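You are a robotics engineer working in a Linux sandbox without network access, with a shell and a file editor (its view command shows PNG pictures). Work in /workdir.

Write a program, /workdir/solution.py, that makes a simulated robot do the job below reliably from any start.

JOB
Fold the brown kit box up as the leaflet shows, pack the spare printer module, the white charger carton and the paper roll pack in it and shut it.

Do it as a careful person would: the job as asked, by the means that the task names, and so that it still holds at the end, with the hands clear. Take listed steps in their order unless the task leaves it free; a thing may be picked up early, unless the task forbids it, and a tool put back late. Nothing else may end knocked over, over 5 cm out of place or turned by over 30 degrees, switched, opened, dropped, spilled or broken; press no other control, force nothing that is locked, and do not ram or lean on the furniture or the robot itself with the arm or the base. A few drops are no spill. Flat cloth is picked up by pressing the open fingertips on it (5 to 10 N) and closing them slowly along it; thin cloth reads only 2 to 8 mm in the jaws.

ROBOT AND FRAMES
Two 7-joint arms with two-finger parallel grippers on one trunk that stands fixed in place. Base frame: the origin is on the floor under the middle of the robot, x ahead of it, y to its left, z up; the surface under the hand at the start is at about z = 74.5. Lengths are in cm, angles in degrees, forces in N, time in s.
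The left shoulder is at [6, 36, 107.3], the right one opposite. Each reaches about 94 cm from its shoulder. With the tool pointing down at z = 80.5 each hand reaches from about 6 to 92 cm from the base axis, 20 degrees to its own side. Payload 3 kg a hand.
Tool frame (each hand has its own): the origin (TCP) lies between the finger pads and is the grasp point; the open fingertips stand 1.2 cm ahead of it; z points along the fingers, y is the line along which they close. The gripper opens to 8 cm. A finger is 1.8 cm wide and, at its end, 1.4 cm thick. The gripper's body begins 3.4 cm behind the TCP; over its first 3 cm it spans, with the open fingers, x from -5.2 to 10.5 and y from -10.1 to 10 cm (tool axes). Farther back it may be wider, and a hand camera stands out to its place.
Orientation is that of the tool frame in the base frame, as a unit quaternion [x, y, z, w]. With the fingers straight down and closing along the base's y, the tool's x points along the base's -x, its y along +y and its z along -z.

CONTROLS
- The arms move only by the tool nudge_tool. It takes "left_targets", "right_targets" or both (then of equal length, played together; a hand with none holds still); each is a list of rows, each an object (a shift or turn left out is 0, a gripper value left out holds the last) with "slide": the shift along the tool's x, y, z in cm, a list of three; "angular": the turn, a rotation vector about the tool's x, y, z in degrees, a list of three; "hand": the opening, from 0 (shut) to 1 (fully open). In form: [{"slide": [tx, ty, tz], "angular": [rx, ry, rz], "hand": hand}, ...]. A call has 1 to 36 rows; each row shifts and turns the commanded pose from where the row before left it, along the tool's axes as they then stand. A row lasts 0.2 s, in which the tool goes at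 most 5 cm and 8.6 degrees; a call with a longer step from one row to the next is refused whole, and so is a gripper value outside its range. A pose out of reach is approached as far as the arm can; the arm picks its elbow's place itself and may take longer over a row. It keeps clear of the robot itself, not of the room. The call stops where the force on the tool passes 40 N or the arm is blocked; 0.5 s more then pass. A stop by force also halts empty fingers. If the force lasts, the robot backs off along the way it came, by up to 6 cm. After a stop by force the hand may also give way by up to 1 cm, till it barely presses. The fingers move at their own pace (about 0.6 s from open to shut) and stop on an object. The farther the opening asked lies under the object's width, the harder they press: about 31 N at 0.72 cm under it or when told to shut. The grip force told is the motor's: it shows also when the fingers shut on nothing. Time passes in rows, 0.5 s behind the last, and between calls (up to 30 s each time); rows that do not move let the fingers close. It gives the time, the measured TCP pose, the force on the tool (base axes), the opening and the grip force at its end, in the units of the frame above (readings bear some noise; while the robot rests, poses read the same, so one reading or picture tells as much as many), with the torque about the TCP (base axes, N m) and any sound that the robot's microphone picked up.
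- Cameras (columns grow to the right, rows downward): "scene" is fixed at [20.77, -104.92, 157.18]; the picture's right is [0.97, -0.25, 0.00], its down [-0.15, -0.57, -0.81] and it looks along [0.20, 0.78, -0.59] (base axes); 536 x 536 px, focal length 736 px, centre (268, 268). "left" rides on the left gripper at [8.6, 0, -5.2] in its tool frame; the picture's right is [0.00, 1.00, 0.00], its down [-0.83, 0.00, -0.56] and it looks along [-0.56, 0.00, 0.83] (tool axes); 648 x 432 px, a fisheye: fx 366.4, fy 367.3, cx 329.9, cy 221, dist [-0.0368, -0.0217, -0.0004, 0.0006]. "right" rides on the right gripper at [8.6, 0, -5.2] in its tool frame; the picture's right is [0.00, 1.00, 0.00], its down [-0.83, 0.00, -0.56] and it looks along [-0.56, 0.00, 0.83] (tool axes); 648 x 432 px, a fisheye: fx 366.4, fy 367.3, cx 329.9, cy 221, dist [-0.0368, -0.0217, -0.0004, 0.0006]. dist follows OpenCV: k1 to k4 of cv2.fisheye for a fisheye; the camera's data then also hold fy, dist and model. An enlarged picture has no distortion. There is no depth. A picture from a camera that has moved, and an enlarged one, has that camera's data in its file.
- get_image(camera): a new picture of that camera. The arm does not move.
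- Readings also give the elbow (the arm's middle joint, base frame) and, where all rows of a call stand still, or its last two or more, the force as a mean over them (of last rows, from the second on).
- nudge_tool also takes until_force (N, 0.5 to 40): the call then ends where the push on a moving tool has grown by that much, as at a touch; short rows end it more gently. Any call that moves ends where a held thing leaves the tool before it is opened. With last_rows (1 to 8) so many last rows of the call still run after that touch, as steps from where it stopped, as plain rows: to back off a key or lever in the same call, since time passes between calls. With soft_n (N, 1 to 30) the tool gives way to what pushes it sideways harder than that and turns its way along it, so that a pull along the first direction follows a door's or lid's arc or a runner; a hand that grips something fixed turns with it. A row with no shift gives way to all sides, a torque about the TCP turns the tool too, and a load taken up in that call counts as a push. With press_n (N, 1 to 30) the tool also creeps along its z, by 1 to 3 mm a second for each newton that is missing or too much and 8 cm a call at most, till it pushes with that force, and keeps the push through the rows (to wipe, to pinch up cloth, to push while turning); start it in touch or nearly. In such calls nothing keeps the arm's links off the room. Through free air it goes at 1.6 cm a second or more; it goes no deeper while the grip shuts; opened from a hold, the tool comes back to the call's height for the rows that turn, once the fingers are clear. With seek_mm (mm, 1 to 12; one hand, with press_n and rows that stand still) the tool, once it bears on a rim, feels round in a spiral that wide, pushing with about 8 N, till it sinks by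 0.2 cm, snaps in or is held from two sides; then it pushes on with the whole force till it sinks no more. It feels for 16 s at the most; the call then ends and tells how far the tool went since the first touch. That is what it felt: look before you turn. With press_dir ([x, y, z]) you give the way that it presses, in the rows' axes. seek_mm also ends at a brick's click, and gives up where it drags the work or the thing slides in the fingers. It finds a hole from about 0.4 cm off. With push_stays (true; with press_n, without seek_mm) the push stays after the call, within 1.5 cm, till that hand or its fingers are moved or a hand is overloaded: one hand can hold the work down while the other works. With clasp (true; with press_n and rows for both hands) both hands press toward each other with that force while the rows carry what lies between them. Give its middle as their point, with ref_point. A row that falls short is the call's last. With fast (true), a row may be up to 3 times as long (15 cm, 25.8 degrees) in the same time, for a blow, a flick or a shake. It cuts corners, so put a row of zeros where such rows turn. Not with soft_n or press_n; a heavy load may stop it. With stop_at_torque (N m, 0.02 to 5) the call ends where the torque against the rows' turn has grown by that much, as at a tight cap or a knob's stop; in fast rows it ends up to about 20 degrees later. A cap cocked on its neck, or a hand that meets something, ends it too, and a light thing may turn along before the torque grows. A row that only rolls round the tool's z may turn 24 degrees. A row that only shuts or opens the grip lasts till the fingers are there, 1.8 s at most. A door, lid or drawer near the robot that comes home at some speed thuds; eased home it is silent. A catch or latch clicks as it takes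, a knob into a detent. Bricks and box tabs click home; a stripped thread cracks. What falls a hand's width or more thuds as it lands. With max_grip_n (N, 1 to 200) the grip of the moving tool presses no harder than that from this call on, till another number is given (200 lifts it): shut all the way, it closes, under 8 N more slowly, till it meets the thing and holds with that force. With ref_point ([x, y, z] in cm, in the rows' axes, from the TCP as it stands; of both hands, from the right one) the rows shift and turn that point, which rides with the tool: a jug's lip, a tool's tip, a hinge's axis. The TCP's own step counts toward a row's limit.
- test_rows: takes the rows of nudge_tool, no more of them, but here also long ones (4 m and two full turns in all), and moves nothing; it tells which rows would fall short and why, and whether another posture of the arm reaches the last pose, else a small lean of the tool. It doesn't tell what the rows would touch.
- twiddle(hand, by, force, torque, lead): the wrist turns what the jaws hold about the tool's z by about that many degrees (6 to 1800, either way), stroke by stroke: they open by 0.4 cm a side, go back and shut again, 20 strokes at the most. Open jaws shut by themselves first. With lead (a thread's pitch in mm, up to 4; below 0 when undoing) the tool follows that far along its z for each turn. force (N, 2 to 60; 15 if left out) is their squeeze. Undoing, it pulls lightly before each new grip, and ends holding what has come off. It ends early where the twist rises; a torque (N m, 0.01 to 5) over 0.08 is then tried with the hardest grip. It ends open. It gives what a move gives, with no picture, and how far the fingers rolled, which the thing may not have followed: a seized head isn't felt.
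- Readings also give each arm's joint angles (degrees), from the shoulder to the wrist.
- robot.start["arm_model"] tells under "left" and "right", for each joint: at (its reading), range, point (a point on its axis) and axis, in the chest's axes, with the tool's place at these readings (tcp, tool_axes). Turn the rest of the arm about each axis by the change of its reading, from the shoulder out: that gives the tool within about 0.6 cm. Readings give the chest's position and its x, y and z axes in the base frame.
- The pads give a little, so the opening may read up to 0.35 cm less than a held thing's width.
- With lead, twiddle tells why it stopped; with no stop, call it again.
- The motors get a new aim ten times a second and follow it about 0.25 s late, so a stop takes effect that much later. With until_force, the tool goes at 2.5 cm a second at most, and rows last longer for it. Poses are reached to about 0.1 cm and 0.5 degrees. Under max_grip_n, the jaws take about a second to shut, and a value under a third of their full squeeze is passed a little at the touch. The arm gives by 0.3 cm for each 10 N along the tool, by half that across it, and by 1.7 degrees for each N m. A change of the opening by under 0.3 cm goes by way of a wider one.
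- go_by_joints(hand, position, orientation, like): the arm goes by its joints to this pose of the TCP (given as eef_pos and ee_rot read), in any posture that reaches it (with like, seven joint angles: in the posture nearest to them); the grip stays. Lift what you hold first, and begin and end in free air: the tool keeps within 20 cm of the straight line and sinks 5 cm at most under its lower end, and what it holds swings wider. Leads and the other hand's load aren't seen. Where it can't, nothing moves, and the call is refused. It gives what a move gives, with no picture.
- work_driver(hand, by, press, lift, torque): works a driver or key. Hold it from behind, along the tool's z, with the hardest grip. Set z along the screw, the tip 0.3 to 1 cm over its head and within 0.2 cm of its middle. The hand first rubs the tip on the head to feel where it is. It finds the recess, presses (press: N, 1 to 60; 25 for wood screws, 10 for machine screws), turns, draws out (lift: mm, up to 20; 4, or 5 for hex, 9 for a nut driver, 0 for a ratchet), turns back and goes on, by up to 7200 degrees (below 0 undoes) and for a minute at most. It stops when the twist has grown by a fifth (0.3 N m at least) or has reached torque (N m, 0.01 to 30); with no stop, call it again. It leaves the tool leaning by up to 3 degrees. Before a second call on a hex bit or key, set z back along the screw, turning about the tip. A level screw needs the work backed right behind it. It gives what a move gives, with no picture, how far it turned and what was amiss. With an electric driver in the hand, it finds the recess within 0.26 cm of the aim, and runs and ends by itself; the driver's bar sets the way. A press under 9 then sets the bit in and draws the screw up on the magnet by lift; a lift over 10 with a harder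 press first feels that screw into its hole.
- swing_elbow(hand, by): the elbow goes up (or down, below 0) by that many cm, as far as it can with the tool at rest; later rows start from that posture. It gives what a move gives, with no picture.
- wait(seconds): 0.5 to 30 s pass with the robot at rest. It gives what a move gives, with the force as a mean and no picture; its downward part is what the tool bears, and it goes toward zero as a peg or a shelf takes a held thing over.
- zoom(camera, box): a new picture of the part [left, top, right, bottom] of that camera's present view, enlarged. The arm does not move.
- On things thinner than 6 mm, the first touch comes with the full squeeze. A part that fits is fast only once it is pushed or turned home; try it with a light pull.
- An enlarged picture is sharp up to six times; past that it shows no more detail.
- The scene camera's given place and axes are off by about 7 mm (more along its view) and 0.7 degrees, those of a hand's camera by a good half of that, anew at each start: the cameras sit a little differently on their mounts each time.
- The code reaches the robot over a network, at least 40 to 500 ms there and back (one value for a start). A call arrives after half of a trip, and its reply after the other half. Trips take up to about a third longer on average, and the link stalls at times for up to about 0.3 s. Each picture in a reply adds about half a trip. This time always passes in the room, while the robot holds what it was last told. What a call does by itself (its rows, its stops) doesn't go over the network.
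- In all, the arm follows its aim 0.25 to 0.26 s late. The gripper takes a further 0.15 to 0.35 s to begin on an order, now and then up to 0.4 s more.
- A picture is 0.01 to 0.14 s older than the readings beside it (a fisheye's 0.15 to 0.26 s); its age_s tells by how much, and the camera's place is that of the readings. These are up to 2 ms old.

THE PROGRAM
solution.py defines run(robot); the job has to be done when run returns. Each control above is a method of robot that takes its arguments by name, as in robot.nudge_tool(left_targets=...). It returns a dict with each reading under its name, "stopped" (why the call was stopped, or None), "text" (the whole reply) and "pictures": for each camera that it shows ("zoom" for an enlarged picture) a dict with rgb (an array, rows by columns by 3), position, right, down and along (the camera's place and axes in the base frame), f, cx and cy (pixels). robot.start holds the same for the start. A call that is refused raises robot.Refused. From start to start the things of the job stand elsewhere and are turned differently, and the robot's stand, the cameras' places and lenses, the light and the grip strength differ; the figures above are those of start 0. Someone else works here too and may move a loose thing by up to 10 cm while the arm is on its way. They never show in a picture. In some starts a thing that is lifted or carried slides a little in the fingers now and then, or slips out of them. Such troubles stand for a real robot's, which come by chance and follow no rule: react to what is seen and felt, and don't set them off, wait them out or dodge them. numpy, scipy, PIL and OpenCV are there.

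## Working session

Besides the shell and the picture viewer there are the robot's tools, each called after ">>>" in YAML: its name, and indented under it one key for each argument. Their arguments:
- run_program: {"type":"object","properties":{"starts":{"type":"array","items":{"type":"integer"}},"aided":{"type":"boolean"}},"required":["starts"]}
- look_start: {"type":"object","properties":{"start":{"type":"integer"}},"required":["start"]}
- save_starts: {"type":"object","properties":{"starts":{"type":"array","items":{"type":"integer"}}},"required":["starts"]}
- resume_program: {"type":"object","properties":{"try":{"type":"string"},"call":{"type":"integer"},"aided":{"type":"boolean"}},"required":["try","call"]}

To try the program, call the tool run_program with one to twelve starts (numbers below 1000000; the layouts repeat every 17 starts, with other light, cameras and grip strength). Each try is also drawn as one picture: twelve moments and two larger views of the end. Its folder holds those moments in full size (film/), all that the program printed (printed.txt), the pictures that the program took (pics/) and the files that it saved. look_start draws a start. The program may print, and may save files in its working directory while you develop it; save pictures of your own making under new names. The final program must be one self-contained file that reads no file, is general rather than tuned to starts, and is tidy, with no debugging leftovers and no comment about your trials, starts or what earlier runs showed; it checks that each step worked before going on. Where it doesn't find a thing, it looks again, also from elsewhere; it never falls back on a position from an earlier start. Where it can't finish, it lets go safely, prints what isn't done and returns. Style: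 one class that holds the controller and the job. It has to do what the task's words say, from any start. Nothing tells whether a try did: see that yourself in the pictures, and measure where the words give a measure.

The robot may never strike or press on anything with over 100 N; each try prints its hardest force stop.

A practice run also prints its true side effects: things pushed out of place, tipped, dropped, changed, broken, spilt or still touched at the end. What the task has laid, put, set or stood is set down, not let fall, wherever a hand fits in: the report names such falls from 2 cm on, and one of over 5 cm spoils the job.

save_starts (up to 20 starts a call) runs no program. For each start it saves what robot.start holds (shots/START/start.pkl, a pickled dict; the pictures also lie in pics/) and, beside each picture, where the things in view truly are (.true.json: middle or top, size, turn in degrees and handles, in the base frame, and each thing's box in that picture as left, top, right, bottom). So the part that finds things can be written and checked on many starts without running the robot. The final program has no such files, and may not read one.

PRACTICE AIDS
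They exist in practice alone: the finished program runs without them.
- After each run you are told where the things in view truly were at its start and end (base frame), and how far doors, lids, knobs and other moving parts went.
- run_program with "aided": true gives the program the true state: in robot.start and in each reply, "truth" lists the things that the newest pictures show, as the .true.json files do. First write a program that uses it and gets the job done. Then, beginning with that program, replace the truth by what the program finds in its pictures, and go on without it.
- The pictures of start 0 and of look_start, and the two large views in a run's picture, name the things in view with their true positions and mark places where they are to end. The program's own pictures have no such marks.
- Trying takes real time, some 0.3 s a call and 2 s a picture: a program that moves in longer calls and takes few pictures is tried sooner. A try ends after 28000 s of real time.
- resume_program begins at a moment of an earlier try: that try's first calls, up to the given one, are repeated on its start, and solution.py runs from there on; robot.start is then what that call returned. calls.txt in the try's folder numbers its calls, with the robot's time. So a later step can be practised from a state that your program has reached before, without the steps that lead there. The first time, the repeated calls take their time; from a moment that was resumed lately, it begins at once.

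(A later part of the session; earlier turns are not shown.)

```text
truly, at the start (base frame, cm): brown kit box middle [41.2, -12.5, 74.6], turned 163.0 degrees; spare printer module middle [60.2, 15.9, 76.1], turned -143.0 degrees; brown kit box inside top [41.2, -12.6, 74.8], turned 163.0 degrees; white charger carton middle [46.8, 19.5, 75.9], turned 86.0 degrees; paper roll pack middle [37.7, 16.5, 76.0], turned -37.0 degrees; brown kit box left side middle [52.9, -16.0, 74.6], turned to 0.0 degrees (shut 90.0, open 0.0); brown kit box left front ear middle [55.9, -5.9, 74.6], turned to -0.0 degrees (shut 90.0, open 0.0); brown kit box left back ear middle [49.9, -26.0, 74.6], turned to 0.0 degrees (shut 90.0, open 0.0); leaflet middle [76.4, -18.3, 87.8], turned -87.0 degrees; brown kit box front wall middle [44.2, -2.4, 74.6], turned to -0.0 degrees (shut 90.0, open 0.0); brown kit box back wall middle [38.2, -22.5, 74.6], turned to -0.0 degrees (shut 90.0, open 0.0); brown kit box wall top middle [45.1, 0.3, 74.6], turned to -0.0 degrees (shut 90.0, open 0.0); brown kit box inner wall middle [45.9, 3.0, 74.6], turned to -0.0 degrees (shut 90.0, open 0.0); brown kit box left lid wing middle [45.9, -35.6, 74.6], turned to 0.0 degrees (shut 90.0, open 0.0); brown kit box lid middle [35.3, -32.0, 74.6], turned to -0.0 degrees (shut 90.0, open 0.0); brown kit box right side middle [29.5, -9.0, 74.6], turned to 0.0 degrees (shut 90.0, open 0.0)
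truly, at the end (base frame, cm): brown kit box middle [49.8, -2.0, 74.6], turned 176.0 degrees; spare printer module middle [46.0, -0.5, 76.4], turned 175.0 degrees; long card divider middle [44.8, -70.5, 77.0], turned 0.0 degrees; brown kit box wall top middle [50.4, 5.6, 79.7], turned to 90.8 degrees (shut 90.0, open 0.0); brown kit box right front ear middle [43.7, 6.0, 77.2], turned to 89.6 degrees (shut 90.0, open 0.0); brown kit box front wall middle [50.4, 5.9, 77.2], turned to 89.4 degrees (shut 90.0, open 0.0); brown kit box inner wall middle [50.4, 5.2, 77.2], turned to 88.4 degrees (shut 90.0, open 0.0); brown kit box lid flap middle [50.3, 4.7, 77.0], turned to 85.0 degrees (shut 90.0, open 0.0); short card divider middle [44.8, -75.0, 77.0], turned 0.0 degrees; divider holder middle [44.8, -75.0, 75.4], turned -90.0 degrees; brown kit box right side middle [40.2, -1.3, 77.2], turned to 89.7 degrees (shut 90.0, open 0.0); short card divider middle [44.8, -79.5, 77.0], turned 0.0 degrees; brown kit box lid middle [49.8, -2.7, 79.4], turned to 94.7 degrees (shut 90.0, open 0.0); brown kit box right lid wing middle [40.7, -1.8, 77.5], turned to 92.0 degrees (shut 90.0, open 0.0); brown kit box left side middle [59.5, -2.7, 77.2], turned to 90.1 degrees (shut 90.0, open 0.0); brown kit box back wall middle [49.3, -10.0, 77.2], turned to 87.7 degrees (shut 90.0, open 0.0)
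truly, parts that move: brown kit box left side turns from 90 (shut) to 0 (open) degrees: 0 at the start, 0 to 152.7 on the way, 90.1 at the end; brown kit box left front ear turns from 90 (shut) to 0 (open) degrees: -0 at the start, -51.7 to 154.5 on the way, 89.6 at the end; brown kit box left back ear turns from 90 (shut) to 0 (open) degrees: 0 at the start, -50.8 to 153.5 on the way, 89.5 at the end; brown kit box front wall turns from 90 (shut) to 0 (open) degrees: -0 at the start, -0 to 90.6 on the way, 89.4 at the end; brown kit box back wall turns from 90 (shut) to 0 (open) degrees: -0 at the start, -6 to 90.6 on the way, 87.7 at the end; brown kit box wall top turns from 90 (shut) to 0 (open) degrees: -0 at the start, -0 to 98.2 on the way, 90.8 at the end; brown kit box inner wall turns from 90 (shut) to 0 (open) degrees: -0 at the start, -0 to 109.9 on the way, 88.4 at the end; brown kit box left lid wing turns from 90 (shut) to 0 (open) degrees: 0 at the start, 0 to 162.3 on the way, 91 at the end
The box is folded, packed and shut.

start 226: the program ran to its end; ended at 793 s after 350 calls; force stops 1, the hardest at 40 N; side effects: none; picture: runs/099_start226/film.png
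truly, at the start (base frame, cm): brown kit box middle [48.4, -15.4, 74.6], turned -179.0 degrees; spare printer module middle [61.4, 11.8, 76.1], turned -77.0 degrees; brown kit box inside top [48.4, -15.6, 74.8], turned -179.0 degrees; white charger carton middle [47.5, 15.0, 75.9], turned 87.0 degrees; paper roll pack middle [49.7, 26.7, 76.0], turned 41.0 degrees; brown kit box left side middle [60.6, -15.1, 74.6], turned to 0.0 degrees (shut 90.0, open 0.0); brown kit box back wall middle [48.6, -25.9, 74.6], turned to -0.0 degrees (shut 90.0, open 0.0); brown kit box left back ear middle [60.8, -25.5, 74.6], turned to 0.0 degrees (shut 90.0, open 0.0); leaflet middle [78.9, -20.9, 87.8], turned -97.0 degrees; brown kit box front wall middle [48.1, -5.0, 74.6], turned to -0.0 degrees (shut 90.0, open 0.0); brown kit box left front ear middle [60.3, -4.6, 74.6], turned to -0.0 degrees (shut 90.0, open 0.0); brown kit box lid middle [48.9, -35.9, 74.6], turned to 0.0 degrees (shut 90.0, open 0.0); brown kit box left lid wing middle [60.0, -35.9, 74.6], turned to 0.0 degrees (shut 90.0, open 0.0); brown kit box right side middle [36.2, -15.7, 74.6], turned to 0.0 degrees (shut 90.0, open 0.0); brown kit box wall top middle [48.0, -2.1, 74.6], turned to -0.0 degrees (shut 90.0, open 0.0); brown kit box right back ear middle [36.4, -26.2, 74.6], turned to 0.0 degrees (shut 90.0, open 0.0)
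truly, at the end (base frame, cm): brown kit box middle [50.4, -1.6, 74.6], turned 177.0 degrees; spare printer module middle [46.2, -0.2, 76.4], turned -3.0 degrees; brown kit box wall top middle [50.7, 6.0, 79.8], turned to 85.1 degrees (shut 90.0, open 0.0); long card divider middle [49.8, -70.5, 77.0], turned 0.0 degrees; brown kit box front wall middle [50.7, 6.4, 77.2], turned to 89.5 degrees (shut 90.0, open 0.0); brown kit box inner wall middle [50.7, 5.6, 77.3], turned to 94.1 degrees (shut 90.0, open 0.0); brown kit box lid flap middle [50.7, 5.2, 77.1], turned to 85.4 degrees (shut 90.0, open 0.0); short card divider middle [49.8, -75.0, 77.0], turned 0.0 degrees; divider holder middle [49.8, -75.0, 75.4], turned -90.0 degrees; brown kit box right side middle [40.7, -1.1, 77.2], turned to 89.9 degrees (shut 90.0, open 0.0); brown kit box lid middle [50.3, -2.3, 79.5], turned to 94.4 degrees (shut 90.0, open 0.0); brown kit box right lid wing middle [41.2, -1.6, 77.5], turned to 92.2 degrees (shut 90.0, open 0.0); short card divider middle [49.8, -79.5, 77.0], turned 0.0 degrees; brown kit box left side middle [60.0, -2.0, 77.2], turned to 90.7 degrees (shut 90.0, open 0.0)
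truly, parts that move: brown kit box left side turns from 90 (shut) to 0 (open) degrees: 0 at the start, 0 to 153.5 on the way, 90.7 at the end; brown kit box back wall turns from 90 (shut) to 0 (open) degrees: -0 at the start, -6.1 to 90.6 on the way, 87.6 at the end; brown kit box left back ear turns from 90 (shut) to 0 (open) degrees: 0 at the start, -52.3 to 163.5 on the way, 89.5 at the end; brown kit box front wall turns from 90 (shut) to 0 (open) degrees: -0 at the start, -0 to 90.5 on the way, 89.5 at the end; brown kit box left front ear turns from 90 (shut) to 0 (open) degrees: -0 at the start, -54.5 to 156.4 on the way, 89.6 at the end; brown kit box lid turns from 90 (shut) to 0 (open) degrees: 0 at the start, -0.5 to 94.4 on the way, 94.4 at the end; brown kit box left lid wing turns from 90 (shut) to 0 (open) degrees: 0 at the start, 0 to 164.7 on the way, 92.3 at the end; brown kit box right side turns from 90 (shut) to 0 (open) degrees: 0 at the start, -0.1 to 152.3 on the way, 89.9 at the end
The box is folded, packed and shut.

start 227: the program ran to its end; ended at 979 s after 452 calls; force stops 1, the hardest at 40 N; side effects: none; picture: runs/099_start227/film.png
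truly, at the start (base frame, cm): brown kit box middle [43.1, -12.7, 74.6], turned 168.0 degrees; spare printer module middle [67.7, -6.2, 76.1], turned 168.0 degrees; brown kit box inside top [43.1, -12.9, 74.8], turned 168.0 degrees; white charger carton middle [51.5, 12.8, 75.9], turned -51.0 degrees; paper roll pack middle [37.4, 15.2, 76.0], turned -96.0 degrees; brown kit box left lid wing middle [49.5, -35.4, 74.6], turned to 0.0 degrees (shut 90.0, open 0.0); brown kit box left back ear middle [52.8, -25.5, 74.6], turned to 0.0 degrees (shut 90.0, open 0.0); brown kit box lid middle [38.7, -32.7, 74.6], turned to -0.0 degrees (shut 90.0, open 0.0); brown kit box back wall middle [40.8, -23.0, 74.6], turned to -0.0 degrees (shut 90.0, open 0.0); brown kit box left side middle [55.0, -15.4, 74.6], turned to 0.0 degrees (shut 90.0, open 0.0); brown kit box inner wall middle [46.6, 3.1, 74.6], turned to -0.0 degrees (shut 90.0, open 0.0); brown kit box lid flap middle [36.7, -42.0, 74.6], turned to 0.0 degrees (shut 90.0, open 0.0); brown kit box left front ear middle [57.3, -5.1, 74.6], turned to -0.0 degrees (shut 90.0, open 0.0); brown kit box wall top middle [46.0, 0.3, 74.6], turned to -0.0 degrees (shut 90.0, open 0.0); brown kit box front wall middle [45.3, -2.5, 74.6], turned to -0.0 degrees (shut 90.0, open 0.0); brown kit box right lid wing middle [27.7, -30.6, 74.6], turned to 0.0 degrees (shut 90.0, open 0.0)
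truly, at the end (base frame, cm): brown kit box middle [50.2, -1.7, 74.6], turned 177.0 degrees; spare printer module middle [45.6, -0.2, 76.4], turned 176.0 degrees; brown kit box inside top [50.2, -1.9, 74.8], turned 177.0 degrees; brown kit box wall top middle [50.7, 5.9, 79.8], turned to 85.6 degrees (shut 90.0, open 0.0); brown kit box right front ear middle [44.0, 6.2, 77.2], turned to 89.6 degrees (shut 90.0, open 0.0); brown kit box front wall middle [50.7, 6.2, 77.2], turned to 89.5 degrees (shut 90.0, open 0.0); brown kit box inner wall middle [50.6, 5.5, 77.3], turned to 93.6 degrees (shut 90.0, open 0.0); brown kit box lid flap middle [50.6, 5.0, 77.1], turned to 85.3 degrees (shut 90.0, open 0.0); brown kit box right side middle [40.6, -1.2, 77.2], turned to 90.0 degrees (shut 90.0, open 0.0); brown kit box lid middle [50.2, -2.4, 79.5], turned to 94.4 degrees (shut 90.0, open 0.0); brown kit box right lid wing middle [41.1, -1.6, 77.5], turned to 92.5 degrees (shut 90.0, open 0.0); long card divider middle [49.8, -80.5, 77.0], turned 0.0 degrees; brown kit box left side middle [59.9, -2.3, 77.2], turned to 89.9 degrees (shut 90.0, open 0.0); short card divider middle [49.8, -85.0, 77.0], turned 0.0 degrees
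truly, parts that move: brown kit box left lid wing turns from 90 (shut) to 0 (open) degrees: 0 at the start, 0 to 163.9 on the way, 91.9 at the end; brown kit box left back ear turns from 90 (shut) to 0 (open) degrees: 0 at the start, -50.5 to 160.4 on the way, 89.5 at the end; brown kit box lid turns from 90 (shut) to 0 (open) degrees: -0 at the start, -0.6 to 94.4 on the way, 94.4 at the end; brown kit box back wall turns from 90 (shut) to 0 (open) degrees: -0 at the start, -7 to 90.6 on the way, 87.7 at the end; brown kit box left side turns from 90 (shut) to 0 (open) degrees: 0 at the start, 0 to 152.6 on the way, 89.9 at the end; brown kit box inner wall turns from 90 (shut) to 0 (open) degrees: -0 at the start, -0 to 107.3 on the way, 93.6 at the end; brown kit box lid flap turns from 90 (shut) to 0 (open) degrees: 0 at the start, 0 to 118.6 on the way, 85.3 at the end; brown kit box left front ear turns from 90 (shut) to 0 (open) degrees: -0 at the start, -51.3 to 154.4 on the way, 89.6 at the end
pack the printer module: stopped in row 4 (left hand): the held thing left the tool; the commanded pose is now the measured one
pack the printer module: the printer module was not between the fingers
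pack the paper roll pack: the paper roll pack is no longer where it was seen
The box is folded, packed and shut.
```

```bash
cd /workdir && cat > sheet.py <<'E'
import cv2,glob,sys,numpy as np
tiles=[]
for d in sorted(glob.glob(f'runs/{sys.argv[1]}_start*')):
    L=sorted(glob.glob(d+'/pics/*left.png')); R=sorted(glob.glob(d+'/pics/*right.png'))
    a=cv2.imread(L[-2])[60:360,174:494]; b=cv2.imread(R[-1])[60:360,170:490]
    t=cv2.resize(cv2.hconcat([a,b]),(448,210),interpolation=cv2.INTER_AREA); cv2.putText(t,d[-3:],(4,18),0,.6,(0,255,255),2); tiles.append(t)
while len(tiles)%3: tiles.append(np.zeros_like(tiles[0]))
cv2.imwrite('pics/v.png',cv2.vconcat([cv2.hconcat(tiles[i:i+3]) for i in range(0,len(tiles),3)]))
E
python3 sheet.py 099
```

```text
(no output)
```

View /workdir/pics/v.png

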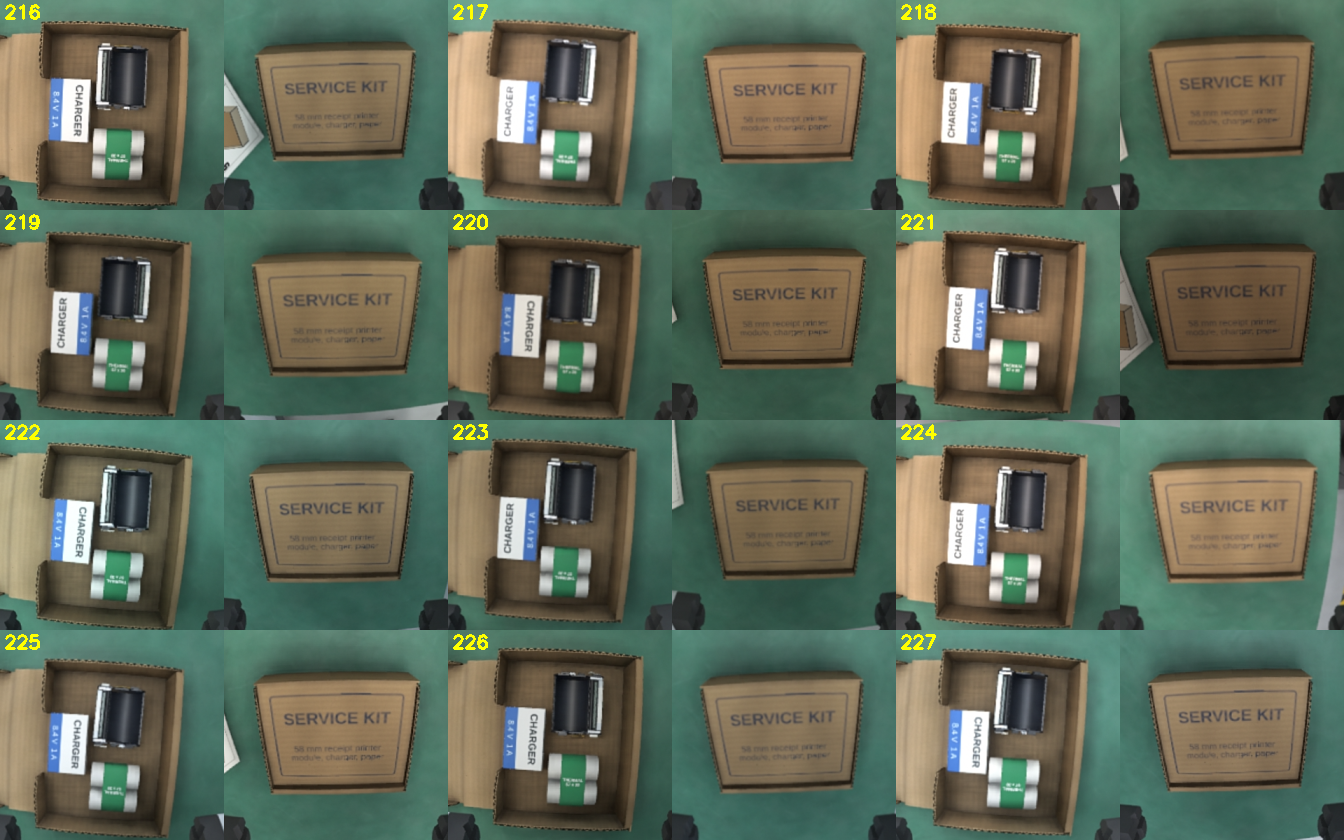

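>>> run_program:
  starts: [228,229,230,231,232]

```text
start 228: the program ran to its end; ended at 870 s after 385 calls; force stops 0; side effects: none; picture: runs/100_start228/film.png
truly, at the start (base frame, cm): brown kit box middle [55.0, -20.4, 74.6], turned 153.0 degrees; spare printer module middle [61.0, 24.9, 76.1], turned 99.0 degrees; brown kit box inside top [54.9, -20.5, 74.8], turned 153.0 degrees; white charger carton middle [54.7, 6.5, 75.9], turned 115.0 degrees; paper roll pack middle [44.6, 7.9, 76.0], turned 88.0 degrees; brown kit box back wall middle [50.1, -29.7, 74.6], turned to -0.0 degrees (shut 90.0, open 0.0); brown kit box lid middle [45.6, -38.5, 74.6], turned to -0.0 degrees (shut 90.0, open 0.0); brown kit box right back ear middle [39.3, -24.0, 74.6], turned to 0.0 degrees (shut 90.0, open 0.0); brown kit box right lid wing middle [35.5, -33.7, 74.6], turned to 0.0 degrees (shut 90.0, open 0.0); brown kit box left back ear middle [61.0, -35.2, 74.6], turned to 0.0 degrees (shut 90.0, open 0.0); brown kit box right side middle [44.1, -14.8, 74.6], turned to 0.0 degrees (shut 90.0, open 0.0); brown kit box left lid wing middle [55.3, -43.9, 74.6], turned to 0.0 degrees (shut 90.0, open 0.0); brown kit box left side middle [65.8, -26.0, 74.6], turned to 0.0 degrees (shut 90.0, open 0.0); brown kit box lid flap middle [41.2, -47.0, 74.6], turned to 0.0 degrees (shut 90.0, open 0.0); brown kit box front wall middle [59.8, -11.1, 74.6], turned to -0.0 degrees (shut 90.0, open 0.0); brown kit box right front ear middle [48.9, -5.4, 74.6], turned to -0.0 degrees (shut 90.0, open 0.0)
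truly, at the end (base frame, cm): brown kit box middle [50.1, -2.0, 74.6], turned 176.0 degrees; spare printer module middle [45.5, -0.4, 76.4], turned 177.0 degrees; brown kit box wall top middle [50.6, 5.6, 79.8], turned to 90.0 degrees (shut 90.0, open 0.0); brown kit box front wall middle [50.6, 5.9, 77.2], turned to 89.4 degrees (shut 90.0, open 0.0); brown kit box inner wall middle [50.6, 5.2, 77.2], turned to 89.2 degrees (shut 90.0, open 0.0); brown kit box lid flap middle [50.5, 4.7, 77.0], turned to 85.0 degrees (shut 90.0, open 0.0); long card divider middle [54.8, -75.5, 77.0], turned 0.0 degrees; brown kit box right side middle [40.5, -1.4, 77.2], turned to 90.0 degrees (shut 90.0, open 0.0); brown kit box lid middle [50.1, -2.7, 79.4], turned to 94.7 degrees (shut 90.0, open 0.0); brown kit box right lid wing middle [41.0, -1.9, 77.5], turned to 91.6 degrees (shut 90.0, open 0.0); short card divider middle [54.8, -80.0, 77.0], turned 0.0 degrees; divider holder middle [54.8, -80.0, 75.4], turned -90.0 degrees; brown kit box left side middle [59.7, -2.6, 77.2], turned to 90.6 degrees (shut 90.0, open 0.0); short card divider middle [54.8, -84.5, 77.0], turned 0.0 degrees
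truly, parts that move: brown kit box back wall turns from 90 (shut) to 0 (open) degrees: -0 at the start, -12.2 to 90.6 on the way, 87.7 at the end; brown kit box lid turns from 90 (shut) to 0 (open) degrees: -0 at the start, -0.5 to 94.7 on the way, 94.7 at the end; brown kit box right back ear turns from 90 (shut) to 0 (open) degrees: 0 at the start, -49.8 to 155.9 on the way, 89.5 at the end; brown kit box right lid wing turns from 90 (shut) to 0 (open) degrees: 0 at the start, 0 to 164.4 on the way, 91.6 at the end; brown kit box left back ear turns from 90 (shut) to 0 (open) degrees: 0 at the start, -53.4 to 160.8 on the way, 89.5 at the end; brown kit box right side turns from 90 (shut) to 0 (open) degrees: 0 at the start, -0.3 to 152.1 on the way, 90 at the end; brown kit box left lid wing turns from 90 (shut) to 0 (open) degrees: 0 at the start, 0 to 164.3 on the way, 91.6 at the end; brown kit box left side turns from 90 (shut) to 0 (open) degrees: 0 at the start, 0 to 153.2 on the way, 90.6 at the end
clear the work area: the paper roll pack is no longer where it was seen
The box is folded, packed and shut.

start 229: the program ran to its end; ended at 871 s after 364 calls; force stops 0; side effects: none; picture: runs/100_start229/film.png
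truly, at the start (base frame, cm): brown kit box middle [52.4, -18.3, 74.6], turned 161.0 degrees; spare printer module middle [75.4, 2.8, 76.1], turned -22.0 degrees; brown kit box inside top [52.4, -18.4, 74.8], turned 161.0 degrees; white charger carton middle [57.1, 8.4, 75.9], turned -5.0 degrees; paper roll pack middle [46.5, 18.2, 76.0], turned 124.0 degrees; leaflet middle [81.8, -28.6, 87.8], turned -104.0 degrees; brown kit box left side middle [64.0, -22.2, 74.6], turned to 0.0 degrees (shut 90.0, open 0.0); brown kit box left back ear middle [60.7, -32.0, 74.6], turned to 0.0 degrees (shut 90.0, open 0.0); brown kit box back wall middle [49.1, -28.2, 74.6], turned to -0.0 degrees (shut 90.0, open 0.0); brown kit box left front ear middle [67.4, -12.2, 74.6], turned to -0.0 degrees (shut 90.0, open 0.0); brown kit box left lid wing middle [56.4, -41.5, 74.6], turned to 0.0 degrees (shut 90.0, open 0.0); brown kit box front wall middle [55.8, -8.3, 74.6], turned to -0.0 degrees (shut 90.0, open 0.0); brown kit box lid middle [45.9, -37.6, 74.6], turned to 0.0 degrees (shut 90.0, open 0.0); brown kit box wall top middle [56.7, -5.6, 74.6], turned to -0.0 degrees (shut 90.0, open 0.0); brown kit box right side middle [40.9, -14.3, 74.6], turned to 0.0 degrees (shut 90.0, open 0.0); brown kit box right back ear middle [37.6, -24.2, 74.6], turned to 0.0 degrees (shut 90.0, open 0.0)
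truly, at the end (base frame, cm): brown kit box middle [50.1, -1.7, 74.6], turned 176.0 degrees; spare printer module middle [45.6, -0.2, 76.4], turned -4.0 degrees; brown kit box wall top middle [50.6, 5.9, 79.8], turned to 83.5 degrees (shut 90.0, open 0.0); brown kit box right front ear middle [43.9, 6.4, 77.2], turned to 89.6 degrees (shut 90.0, open 0.0); brown kit box front wall middle [50.6, 6.3, 77.2], turned to 89.5 degrees (shut 90.0, open 0.0); brown kit box inner wall middle [50.5, 5.6, 77.3], turned to 95.6 degrees (shut 90.0, open 0.0); brown kit box lid flap middle [50.5, 5.1, 77.1], turned to 85.3 degrees (shut 90.0, open 0.0); brown kit box right side middle [40.4, -1.0, 77.2], turned to 90.4 degrees (shut 90.0, open 0.0); brown kit box lid middle [50.0, -2.4, 79.5], turned to 94.4 degrees (shut 90.0, open 0.0); brown kit box right lid wing middle [40.9, -1.5, 77.5], turned to 91.8 degrees (shut 90.0, open 0.0); long card divider middle [49.8, -80.5, 77.0], turned 0.0 degrees; brown kit box left side middle [59.7, -2.3, 77.2], turned to 89.9 degrees (shut 90.0, open 0.0); short card divider middle [49.8, -85.0, 77.0], turned 0.0 degrees
truly, parts that move: brown kit box left side turns from 90 (shut) to 0 (open) degrees: 0 at the start, 0 to 153.1 on the way, 89.9 at the end; brown kit box left back ear turns from 90 (shut) to 0 (open) degrees: 0 at the start, -51.6 to 156 on the way, 89.5 at the end; brown kit box back wall turns from 90 (shut) to 0 (open) degrees: -0 at the start, -6.7 to 90.5 on the way, 87.6 at the end; brown kit box left front ear turns from 90 (shut) to 0 (open) degrees: -0 at the start, -53.1 to 153 on the way, 89.6 at the end; brown kit box left lid wing turns from 90 (shut) to 0 (open) degrees: 0 at the start, 0 to 163.9 on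 the way, 92 at the end; brown kit box front wall turns from 90 (shut) to 0 (open) degrees: -0 at the start, -0 to 90.5 on the way, 89.5 at the end; brown kit box lid turns from 90 (shut) to 0 (open) degrees: 0 at the start, -0.5 to 94.4 on the way, 94.4 at the end; brown kit box wall top turns from 90 (shut) to 0 (open) degrees: -0 at the start, -0 to 98.2 on the way, 83.5 at the end
The box is folded, packed and shut.

start 230: the program ran to its end; ended at 961 s after 363 calls; force stops 0; side effects: none; picture: runs/100_start230/film.png
truly, at the start (base frame, cm): brown kit box middle [44.1, -21.1, 74.6], turned 180.0 degrees; spare printer module middle [61.7, 18.9, 76.1], turned -98.0 degrees; brown kit box inside top [44.1, -21.3, 74.8], turned 180.0 degrees; white charger carton middle [56.8, 3.0, 75.9], turned 105.0 degrees; paper roll pack middle [48.2, 13.7, 76.0], turned 115.0 degrees; brown kit box back wall middle [44.1, -31.6, 74.6], turned to -0.0 degrees (shut 90.0, open 0.0); brown kit box left side middle [56.4, -21.1, 74.6], turned to 0.0 degrees (shut 90.0, open 0.0); brown kit box left back ear middle [56.3, -31.5, 74.6], turned to 0.0 degrees (shut 90.0, open 0.0); brown kit box right side middle [31.9, -21.1, 74.6], turned to 0.0 degrees (shut 90.0, open 0.0); brown kit box right back ear middle [31.9, -31.5, 74.6], turned to 0.0 degrees (shut 90.0, open 0.0); brown kit box front wall middle [44.1, -10.6, 74.6], turned to -0.0 degrees (shut 90.0, open 0.0); brown kit box lid middle [44.1, -41.5, 74.6], turned to 0.0 degrees (shut 90.0, open 0.0); brown kit box wall top middle [44.1, -7.7, 74.6], turned to -0.0 degrees (shut 90.0, open 0.0); brown kit box left front ear middle [56.3, -10.6, 74.6], turned to -0.0 degrees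 (shut 90.0, open 0.0); brown kit box left lid wing middle [55.3, -41.8, 74.6], turned to 0.0 degrees (shut 90.0, open 0.0); brown kit box right front ear middle [31.9, -10.6, 74.6], turned to -0.0 degrees (shut 90.0, open 0.0)
truly, at the end (base frame, cm): brown kit box middle [50.3, -1.6, 74.6], turned 177.0 degrees; spare printer module middle [45.8, -0.1, 76.4], turned 176.0 degrees; brown kit box wall top middle [50.7, 6.0, 79.8], turned to 83.6 degrees (shut 90.0, open 0.0); brown kit box front wall middle [50.8, 6.4, 77.2], turned to 89.5 degrees (shut 90.0, open 0.0); brown kit box inner wall middle [50.7, 5.6, 77.3], turned to 95.6 degrees (shut 90.0, open 0.0); brown kit box lid flap middle [50.7, 5.2, 77.1], turned to 85.4 degrees (shut 90.0, open 0.0); brown kit box right side middle [40.7, -1.0, 77.2], turned to 90.3 degrees (shut 90.0, open 0.0); brown kit box lid middle [50.2, -2.3, 79.5], turned to 94.4 degrees (shut 90.0, open 0.0); brown kit box right lid wing middle [41.1, -1.5, 77.5], turned to 91.1 degrees (shut 90.0, open 0.0); long card divider middle [49.8, -80.5, 77.0], turned 0.0 degrees; brown kit box left side middle [59.9, -2.1, 77.2], turned to 90.8 degrees (shut 90.0, open 0.0); short card divider middle [49.8, -85.0, 77.0], turned 0.0 degrees
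truly, parts that move: brown kit box back wall turns from 90 (shut) to 0 (open) degrees: -0 at the start, -7.3 to 90.7 on the way, 87.7 at the end; brown kit box left side turns from 90 (shut) to 0 (open) degrees: 0 at the start, 0 to 153.8 on the way, 90.8 at the end; brown kit box left back ear turns from 90 (shut) to 0 (open) degrees: 0 at the start, -54.1 to 158.7 on the way, 89.5 at the end; brown kit box right side turns from 90 (shut) to 0 (open) degrees: 0 at the start, 0 to 152.6 on the way, 90.3 at the end; brown kit box right back ear turns from 90 (shut) to 0 (open) degrees: 0 at the start, -51.6 to 165.1 on the way, 89.5 at the end; brown kit box front wall turns from 90 (shut) to 0 (open) degrees: -0 at the start, -0 to 90.5 on the way, 89.5 at the end; brown kit box lid turns from 90 (shut) to 0 (open) degrees: 0 at the start, -0.6 to 94.4 on the way, 94.4 at the end; brown kit box wall top turns from 90 (shut) to 0 (open) degrees: -0 at the start, -0.1 to 98.5 on the way, 83.6 at the end
The box is folded, packed and shut.

start 231: the program ran to its end; ended at 884 s after 385 calls; force stops 0; side effects: none; picture: runs/100_start231/film.png
truly, at the start (base frame, cm): brown kit box middle [38.9, -19.4, 74.6], turned 170.0 degrees; spare printer module middle [40.9, 14.5, 76.1], turned -178.0 degrees; brown kit box inside top [38.9, -19.5, 74.8], turned 170.0 degrees; white charger carton middle [68.3, 12.7, 75.9], turned -122.0 degrees; paper roll pack middle [34.3, 4.5, 76.0], turned 163.0 degrees; brown kit box left side middle [50.9, -21.6, 74.6], turned to 0.0 degrees (shut 90.0, open 0.0); brown kit box left back ear middle [49.0, -31.8, 74.6], turned to 0.0 degrees (shut 90.0, open 0.0); leaflet middle [77.8, -23.0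, 87.8], turned -99.0 degrees; brown kit box left front ear middle [52.8, -11.2, 74.6], turned to -0.0 degrees (shut 90.0, open 0.0); brown kit box left lid wing middle [46.2, -41.8, 74.6], turned to 0.0 degrees (shut 90.0, open 0.0); brown kit box back wall middle [37.0, -29.7, 74.6], turned to -0.0 degrees (shut 90.0, open 0.0); brown kit box lid middle [35.2, -39.5, 74.6], turned to -0.0 degrees (shut 90.0, open 0.0); brown kit box front wall middle [40.8, -9.1, 74.6], turned to -0.0 degrees (shut 90.0, open 0.0); brown kit box wall top middle [41.3, -6.2, 74.6], turned to -0.0 degrees (shut 90.0, open 0.0); brown kit box inner wall middle [41.8, -3.4, 74.6], turned to -0.0 degrees (shut 90.0, open 0.0); brown kit box right side middle [26.9, -17.2, 74.6], turned to 0.0 degrees (shut 90.0, open 0.0)
truly, at the end (base frame, cm): brown kit box middle [50.2, -1.4, 74.6], turned 177.0 degrees; spare printer module middle [46.0, 0.0, 76.4], turned 176.0 degrees; brown kit box wall top middle [50.6, 6.2, 79.8], turned to 84.3 degrees (shut 90.0, open 0.0); brown kit box front wall middle [50.7, 6.5, 77.2], turned to 89.5 degrees (shut 90.0, open 0.0); brown kit box inner wall middle [50.6, 5.8, 77.3], turned to 94.9 degrees (shut 90.0, open 0.0); brown kit box lid flap middle [50.6, 5.4, 77.1], turned to 85.4 degrees (shut 90.0, open 0.0); long card divider middle [44.8, -75.5, 77.0], turned 0.0 degrees; brown kit box right side middle [40.6, -0.9, 77.2], turned to 90.2 degrees (shut 90.0, open 0.0); brown kit box lid middle [50.2, -2.1, 79.5], turned to 94.4 degrees (shut 90.0, open 0.0); brown kit box right lid wing middle [41.1, -1.3, 77.5], turned to 92.3 degrees (shut 90.0, open 0.0); short card divider middle [44.8, -80.0, 77.0], turned 0.0 degrees; divider holder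 middle [44.8, -80.0, 75.4], turned -90.0 degrees; brown kit box left side middle [59.8, -2.0, 77.2], turned to 90.0 degrees (shut 90.0, open 0.0); short card divider middle [44.8, -84.5, 77.0], turned 0.0 degrees
truly, parts that move: brown kit box left side turns from 90 (shut) to 0 (open) degrees: 0 at the start, 0 to 153 on the way, 90 at the end; brown kit box left back ear turns from 90 (shut) to 0 (open) degrees: 0 at the start, -52.7 to 158.2 on the way, 89.5 at the end; brown kit box left front ear turns from 90 (shut) to 0 (open) degrees: -0 at the start, -52.7 to 153.3 on the way, 89.6 at the end; brown kit box left lid wing turns from 90 (shut) to 0 (open) degrees: 0 at the start, 0 to 164.2 on the way, 92.7 at the end; brown kit box back wall turns from 90 (shut) to 0 (open) degrees: -0 at the start, -8.2 to 90.6 on the way, 87.7 at the end; brown kit box lid turns from 90 (shut) to 0 (open) degrees: -0 at the start, -0.6 to 94.4 on the way, 94.4 at the end; brown kit box front wall turns from 90 (shut) to 0 (open) degrees: -0 at the start, -0 to 90.5 on the way, 89.5 at the end; brown kit box wall top turns from 90 (shut) to 0 (open) degrees: -0 at the start, -0.1 to 98.1 on the way, 84.3 at the end
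clear the work area: the printer module is no longer where it was seen
The box is folded, packed and shut.

start 232: the program ran to its end; ended at 828 s after 370 calls; force stops 0; side effects: none; picture: runs/100_start232/film.png
truly, at the start (base frame, cm): brown kit box middle [55.3, -18.0, 74.6], turned 152.0 degrees; spare printer module middle [79.8, 5.6, 76.1], turned -58.0 degrees; brown kit box inside top [55.2, -18.1, 74.8], turned 152.0 degrees; white charger carton middle [51.5, 10.4, 75.9], turned 99.0 degrees; paper roll pack middle [48.9, 21.8, 76.0], turned 40.0 degrees; brown kit box left back ear middle [61.2, -32.9, 74.6], turned to 0.0 degrees (shut 90.0, open 0.0); brown kit box left side middle [66.1, -23.7, 74.6], turned to 0.0 degrees (shut 90.0, open 0.0); leaflet middle [85.9, -25.8, 87.8], turned -108.0 degrees; brown kit box back wall middle [50.4, -27.3, 74.6], turned to -0.0 degrees (shut 90.0, open 0.0); brown kit box left lid wing middle [55.5, -41.5, 74.6], turned to 0.0 degrees (shut 90.0, open 0.0); brown kit box left front ear middle [71.0, -14.3, 74.6], turned to -0.0 degrees (shut 90.0, open 0.0); brown kit box lid middle [45.8, -36.1, 74.6], turned to -0.0 degrees (shut 90.0, open 0.0); brown kit box front wall middle [60.1, -8.7, 74.6], turned to -0.0 degrees (shut 90.0, open 0.0); brown kit box wall top middle [61.5, -6.1, 74.6], turned to -0.0 degrees (shut 90.0, open 0.0); brown kit box right back ear middle [39.6, -21.5, 74.6], turned to 0.0 degrees (shut 90.0, open 0.0); brown kit box right side middle [44.5, -12.3, 74.6], turned to 0.0 degrees (shut 90.0, open 0.0)
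truly, at the end (base frame, cm): brown kit box middle [49.9, -1.9, 74.6], turned 176.0 degrees; spare printer module middle [45.7, -0.5, 76.4], turned -4.0 degrees; brown kit box wall top middle [50.4, 5.6, 79.8], turned to 83.2 degrees (shut 90.0, open 0.0); brown kit box right front ear middle [43.7, 6.1, 77.2], turned to 89.6 degrees (shut 90.0, open 0.0); brown kit box front wall middle [50.4, 6.0, 77.2], turned to 89.5 degrees (shut 90.0, open 0.0); brown kit box inner wall middle [50.4, 5.3, 77.3], turned to 96.0 degrees (shut 90.0, open 0.0); brown kit box lid flap middle [50.3, 4.8, 77.1], turned to 85.3 degrees (shut 90.0, open 0.0); long card divider middle [54.8, -75.5, 77.0], turned 0.0 degrees; brown kit box right side middle [40.2, -1.3, 77.2], turned to 89.7 degrees (shut 90.0, open 0.0); brown kit box lid middle [49.8, -2.7, 79.5], turned to 94.4 degrees (shut 90.0, open 0.0); brown kit box right lid wing middle [40.7, -1.8, 77.5], turned to 92.8 degrees (shut 90.0, open 0.0); short card divider middle [54.8, -80.0, 77.0], turned 0.0 degrees; divider holder middle [54.8, -80.0, 75.4], turned -90.0 degrees; brown kit box left side middle [59.5, -2.6, 77.2], turned to 89.8 degrees (shut 90.0, open 0.0); brown kit box back wall middle [49.3, -9.9, 77.2], turned to 87.6 degrees (shut 90.0, open 0.0); short card divider middle [54.8, -84.5, 77.0], turned 0.0 degrees
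truly, parts that move: brown kit box left back ear turns from 90 (shut) to 0 (open) degrees: 0 at the start, -49.1 to 165.7 on the way, 89.5 at the end; brown kit box left side turns from 90 (shut) to 0 (open) degrees: 0 at the start, 0 to 152.2 on the way, 89.8 at the end; brown kit box back wall turns from 90 (shut) to 0 (open) degrees: -0 at the start, -7.6 to 90.6 on the way, 87.6 at the end; brown kit box left lid wing turns from 90 (shut) to 0 (open) degrees: 0 at the start, 0 to 165.1 on the way, 92.5 at the end; brown kit box left front ear turns from 90 (shut) to 0 (open) degrees: -0 at the start, -49.9 to 154.5 on the way, 89.6 at the end; brown kit box lid turns from 90 (shut) to 0 (open) degrees: -0 at the start, -0.5 to 94.4 on the way, 94.4 at the end; brown kit box front wall turns from 90 (shut) to 0 (open) degrees: -0 at the start, -0 to 90.5 on the way, 89.5 at the end; brown kit box wall top turns from 90 (shut) to 0 (open) degrees: -0 at the start, -0 to 98 on the way, 83.2 at the end
The box is folded, packed and shut.
```

```bash
cd /workdir && python3 sheet.py 100; cmp solution.py runs/100_start232/solution.py && echo same; grep -n -i "truth\|open(\|pickle\|debug\|trial\|start [0-9]\|run 0\|TODO" solution.py; grep -n "#" solution.py | grep -v "# ----" | cut -c1-150; grep -c "^class " solution.py; python3 -m pyflakes solution.py 2>&1 | head
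```

```text
same
19:# The robot, with points of the hand in its tool frame.
21:LEAST_HEADING = {'left': -45., 'right': 70.}  # where each wrist's range of camera headings begins
23:BACK_CORNER = np.array([-.9, 0, 1.2])  # the fingertips' edge away from the camera
31:# The blank, lying flat: each panel's parent, a point of its crease, its outward direction, its outline.
57:# Pictures are redrawn as maps of the table's plane, with a colour class for each cell.
61:# What is packed: size (the jaws close across its second figure), by how much it looks smaller, its colours,
62:# its place in the box, how far off its middle it is gripped, and how far the fingertips reach down its sides.
74:# The places (x, y, heading) at which both arms can work on the box without meeting each other,
75:# with the points of the box frame that card or hands reach there on the leaflet's side.
85:LEAFLET_SLOPE = .65  # how far its face leans back for each cm of height
201:        self.aim = {hand: self.pose(hand) for hand in HANDS}  # the commanded poses
202:        self.mounts = {hand: np.zeros(6) for hand in HANDS}  # each camera's shift and turn on its mount
204:        self.place = np.array([45., -15., 0.])  # the box's x, y and heading; found in the survey
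206:        self.things = {}  # where each thing was seen last
207:        self.leaflet = None  # the ends of its foot
208:        self.edge = 0.  # the x at which the table begins
210:        self.holding = False  # whether the left hand pinches a wall
211:        self.load = None  # the grasp with which the left hand carries a thing
212:        self.dropped = None  # the thing that slipped out or eluded the fingers, till it lies flat on the mat
213:        self.doubted = np.zeros(2)  # the place that a thing seemed to have left; if it is seen there again, it has not
214:        self.packed = []  # the things that were seen in their places since the last mishap
215:        self.pinning = dict.fromkeys(HANDS, 0)  # the force with which each hand holds the card down
216:        self.clicks = 0  # how many tabs were heard to go home
451:        card = mat + [-.28, .055]  # a camera's colour cast shifts all tints alike
458:        blurred = (classes == PALE) & near_mat & near_card  # where the two mix, they look grey
850:            if middle[2] + corners_of(name, sides)[:, 2].min() < TABLE + 4:  # a fit that floats is a wrong one
911:        # Neither pale things behind it nor the tray's walls before it must draw the fit away.
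1230:        self.press_down('right', 5)  # lets the box settle between the jaws
1231:        for gap, z in ((3.3, 1.5), (2.3, 1.), (1.4, 1.)):  # the fingertip stays on the inner wall's face
1248:        self.folds.update(dict.fromkeys(WALLS, 90.))  # the lock holds the sides upright too
1354:        raised = .6 < np.linalg.norm(self.force('right')) < 10  # more means that the lid has buckled and jammed
1
python3.13: No module named pyflakes
```

View /workdir/pics/v.png

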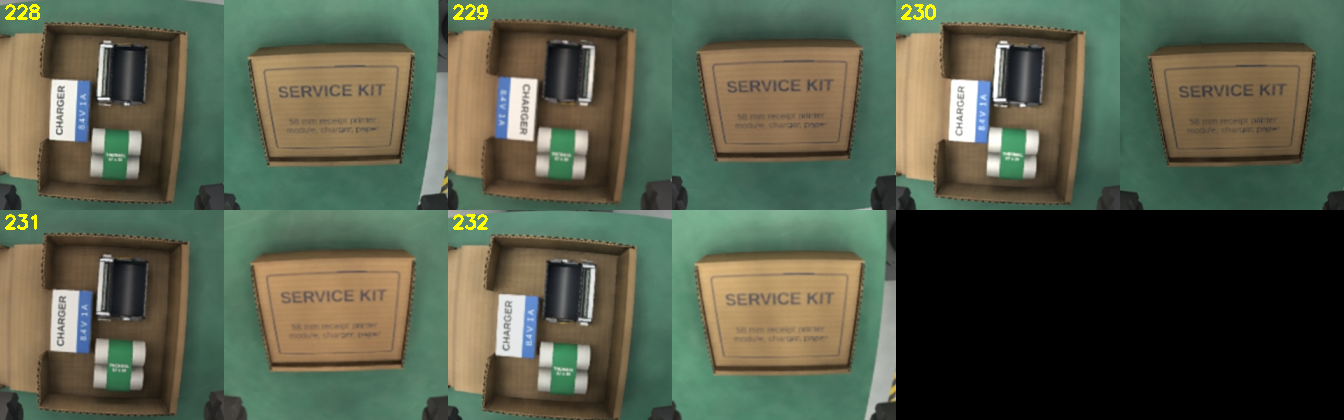

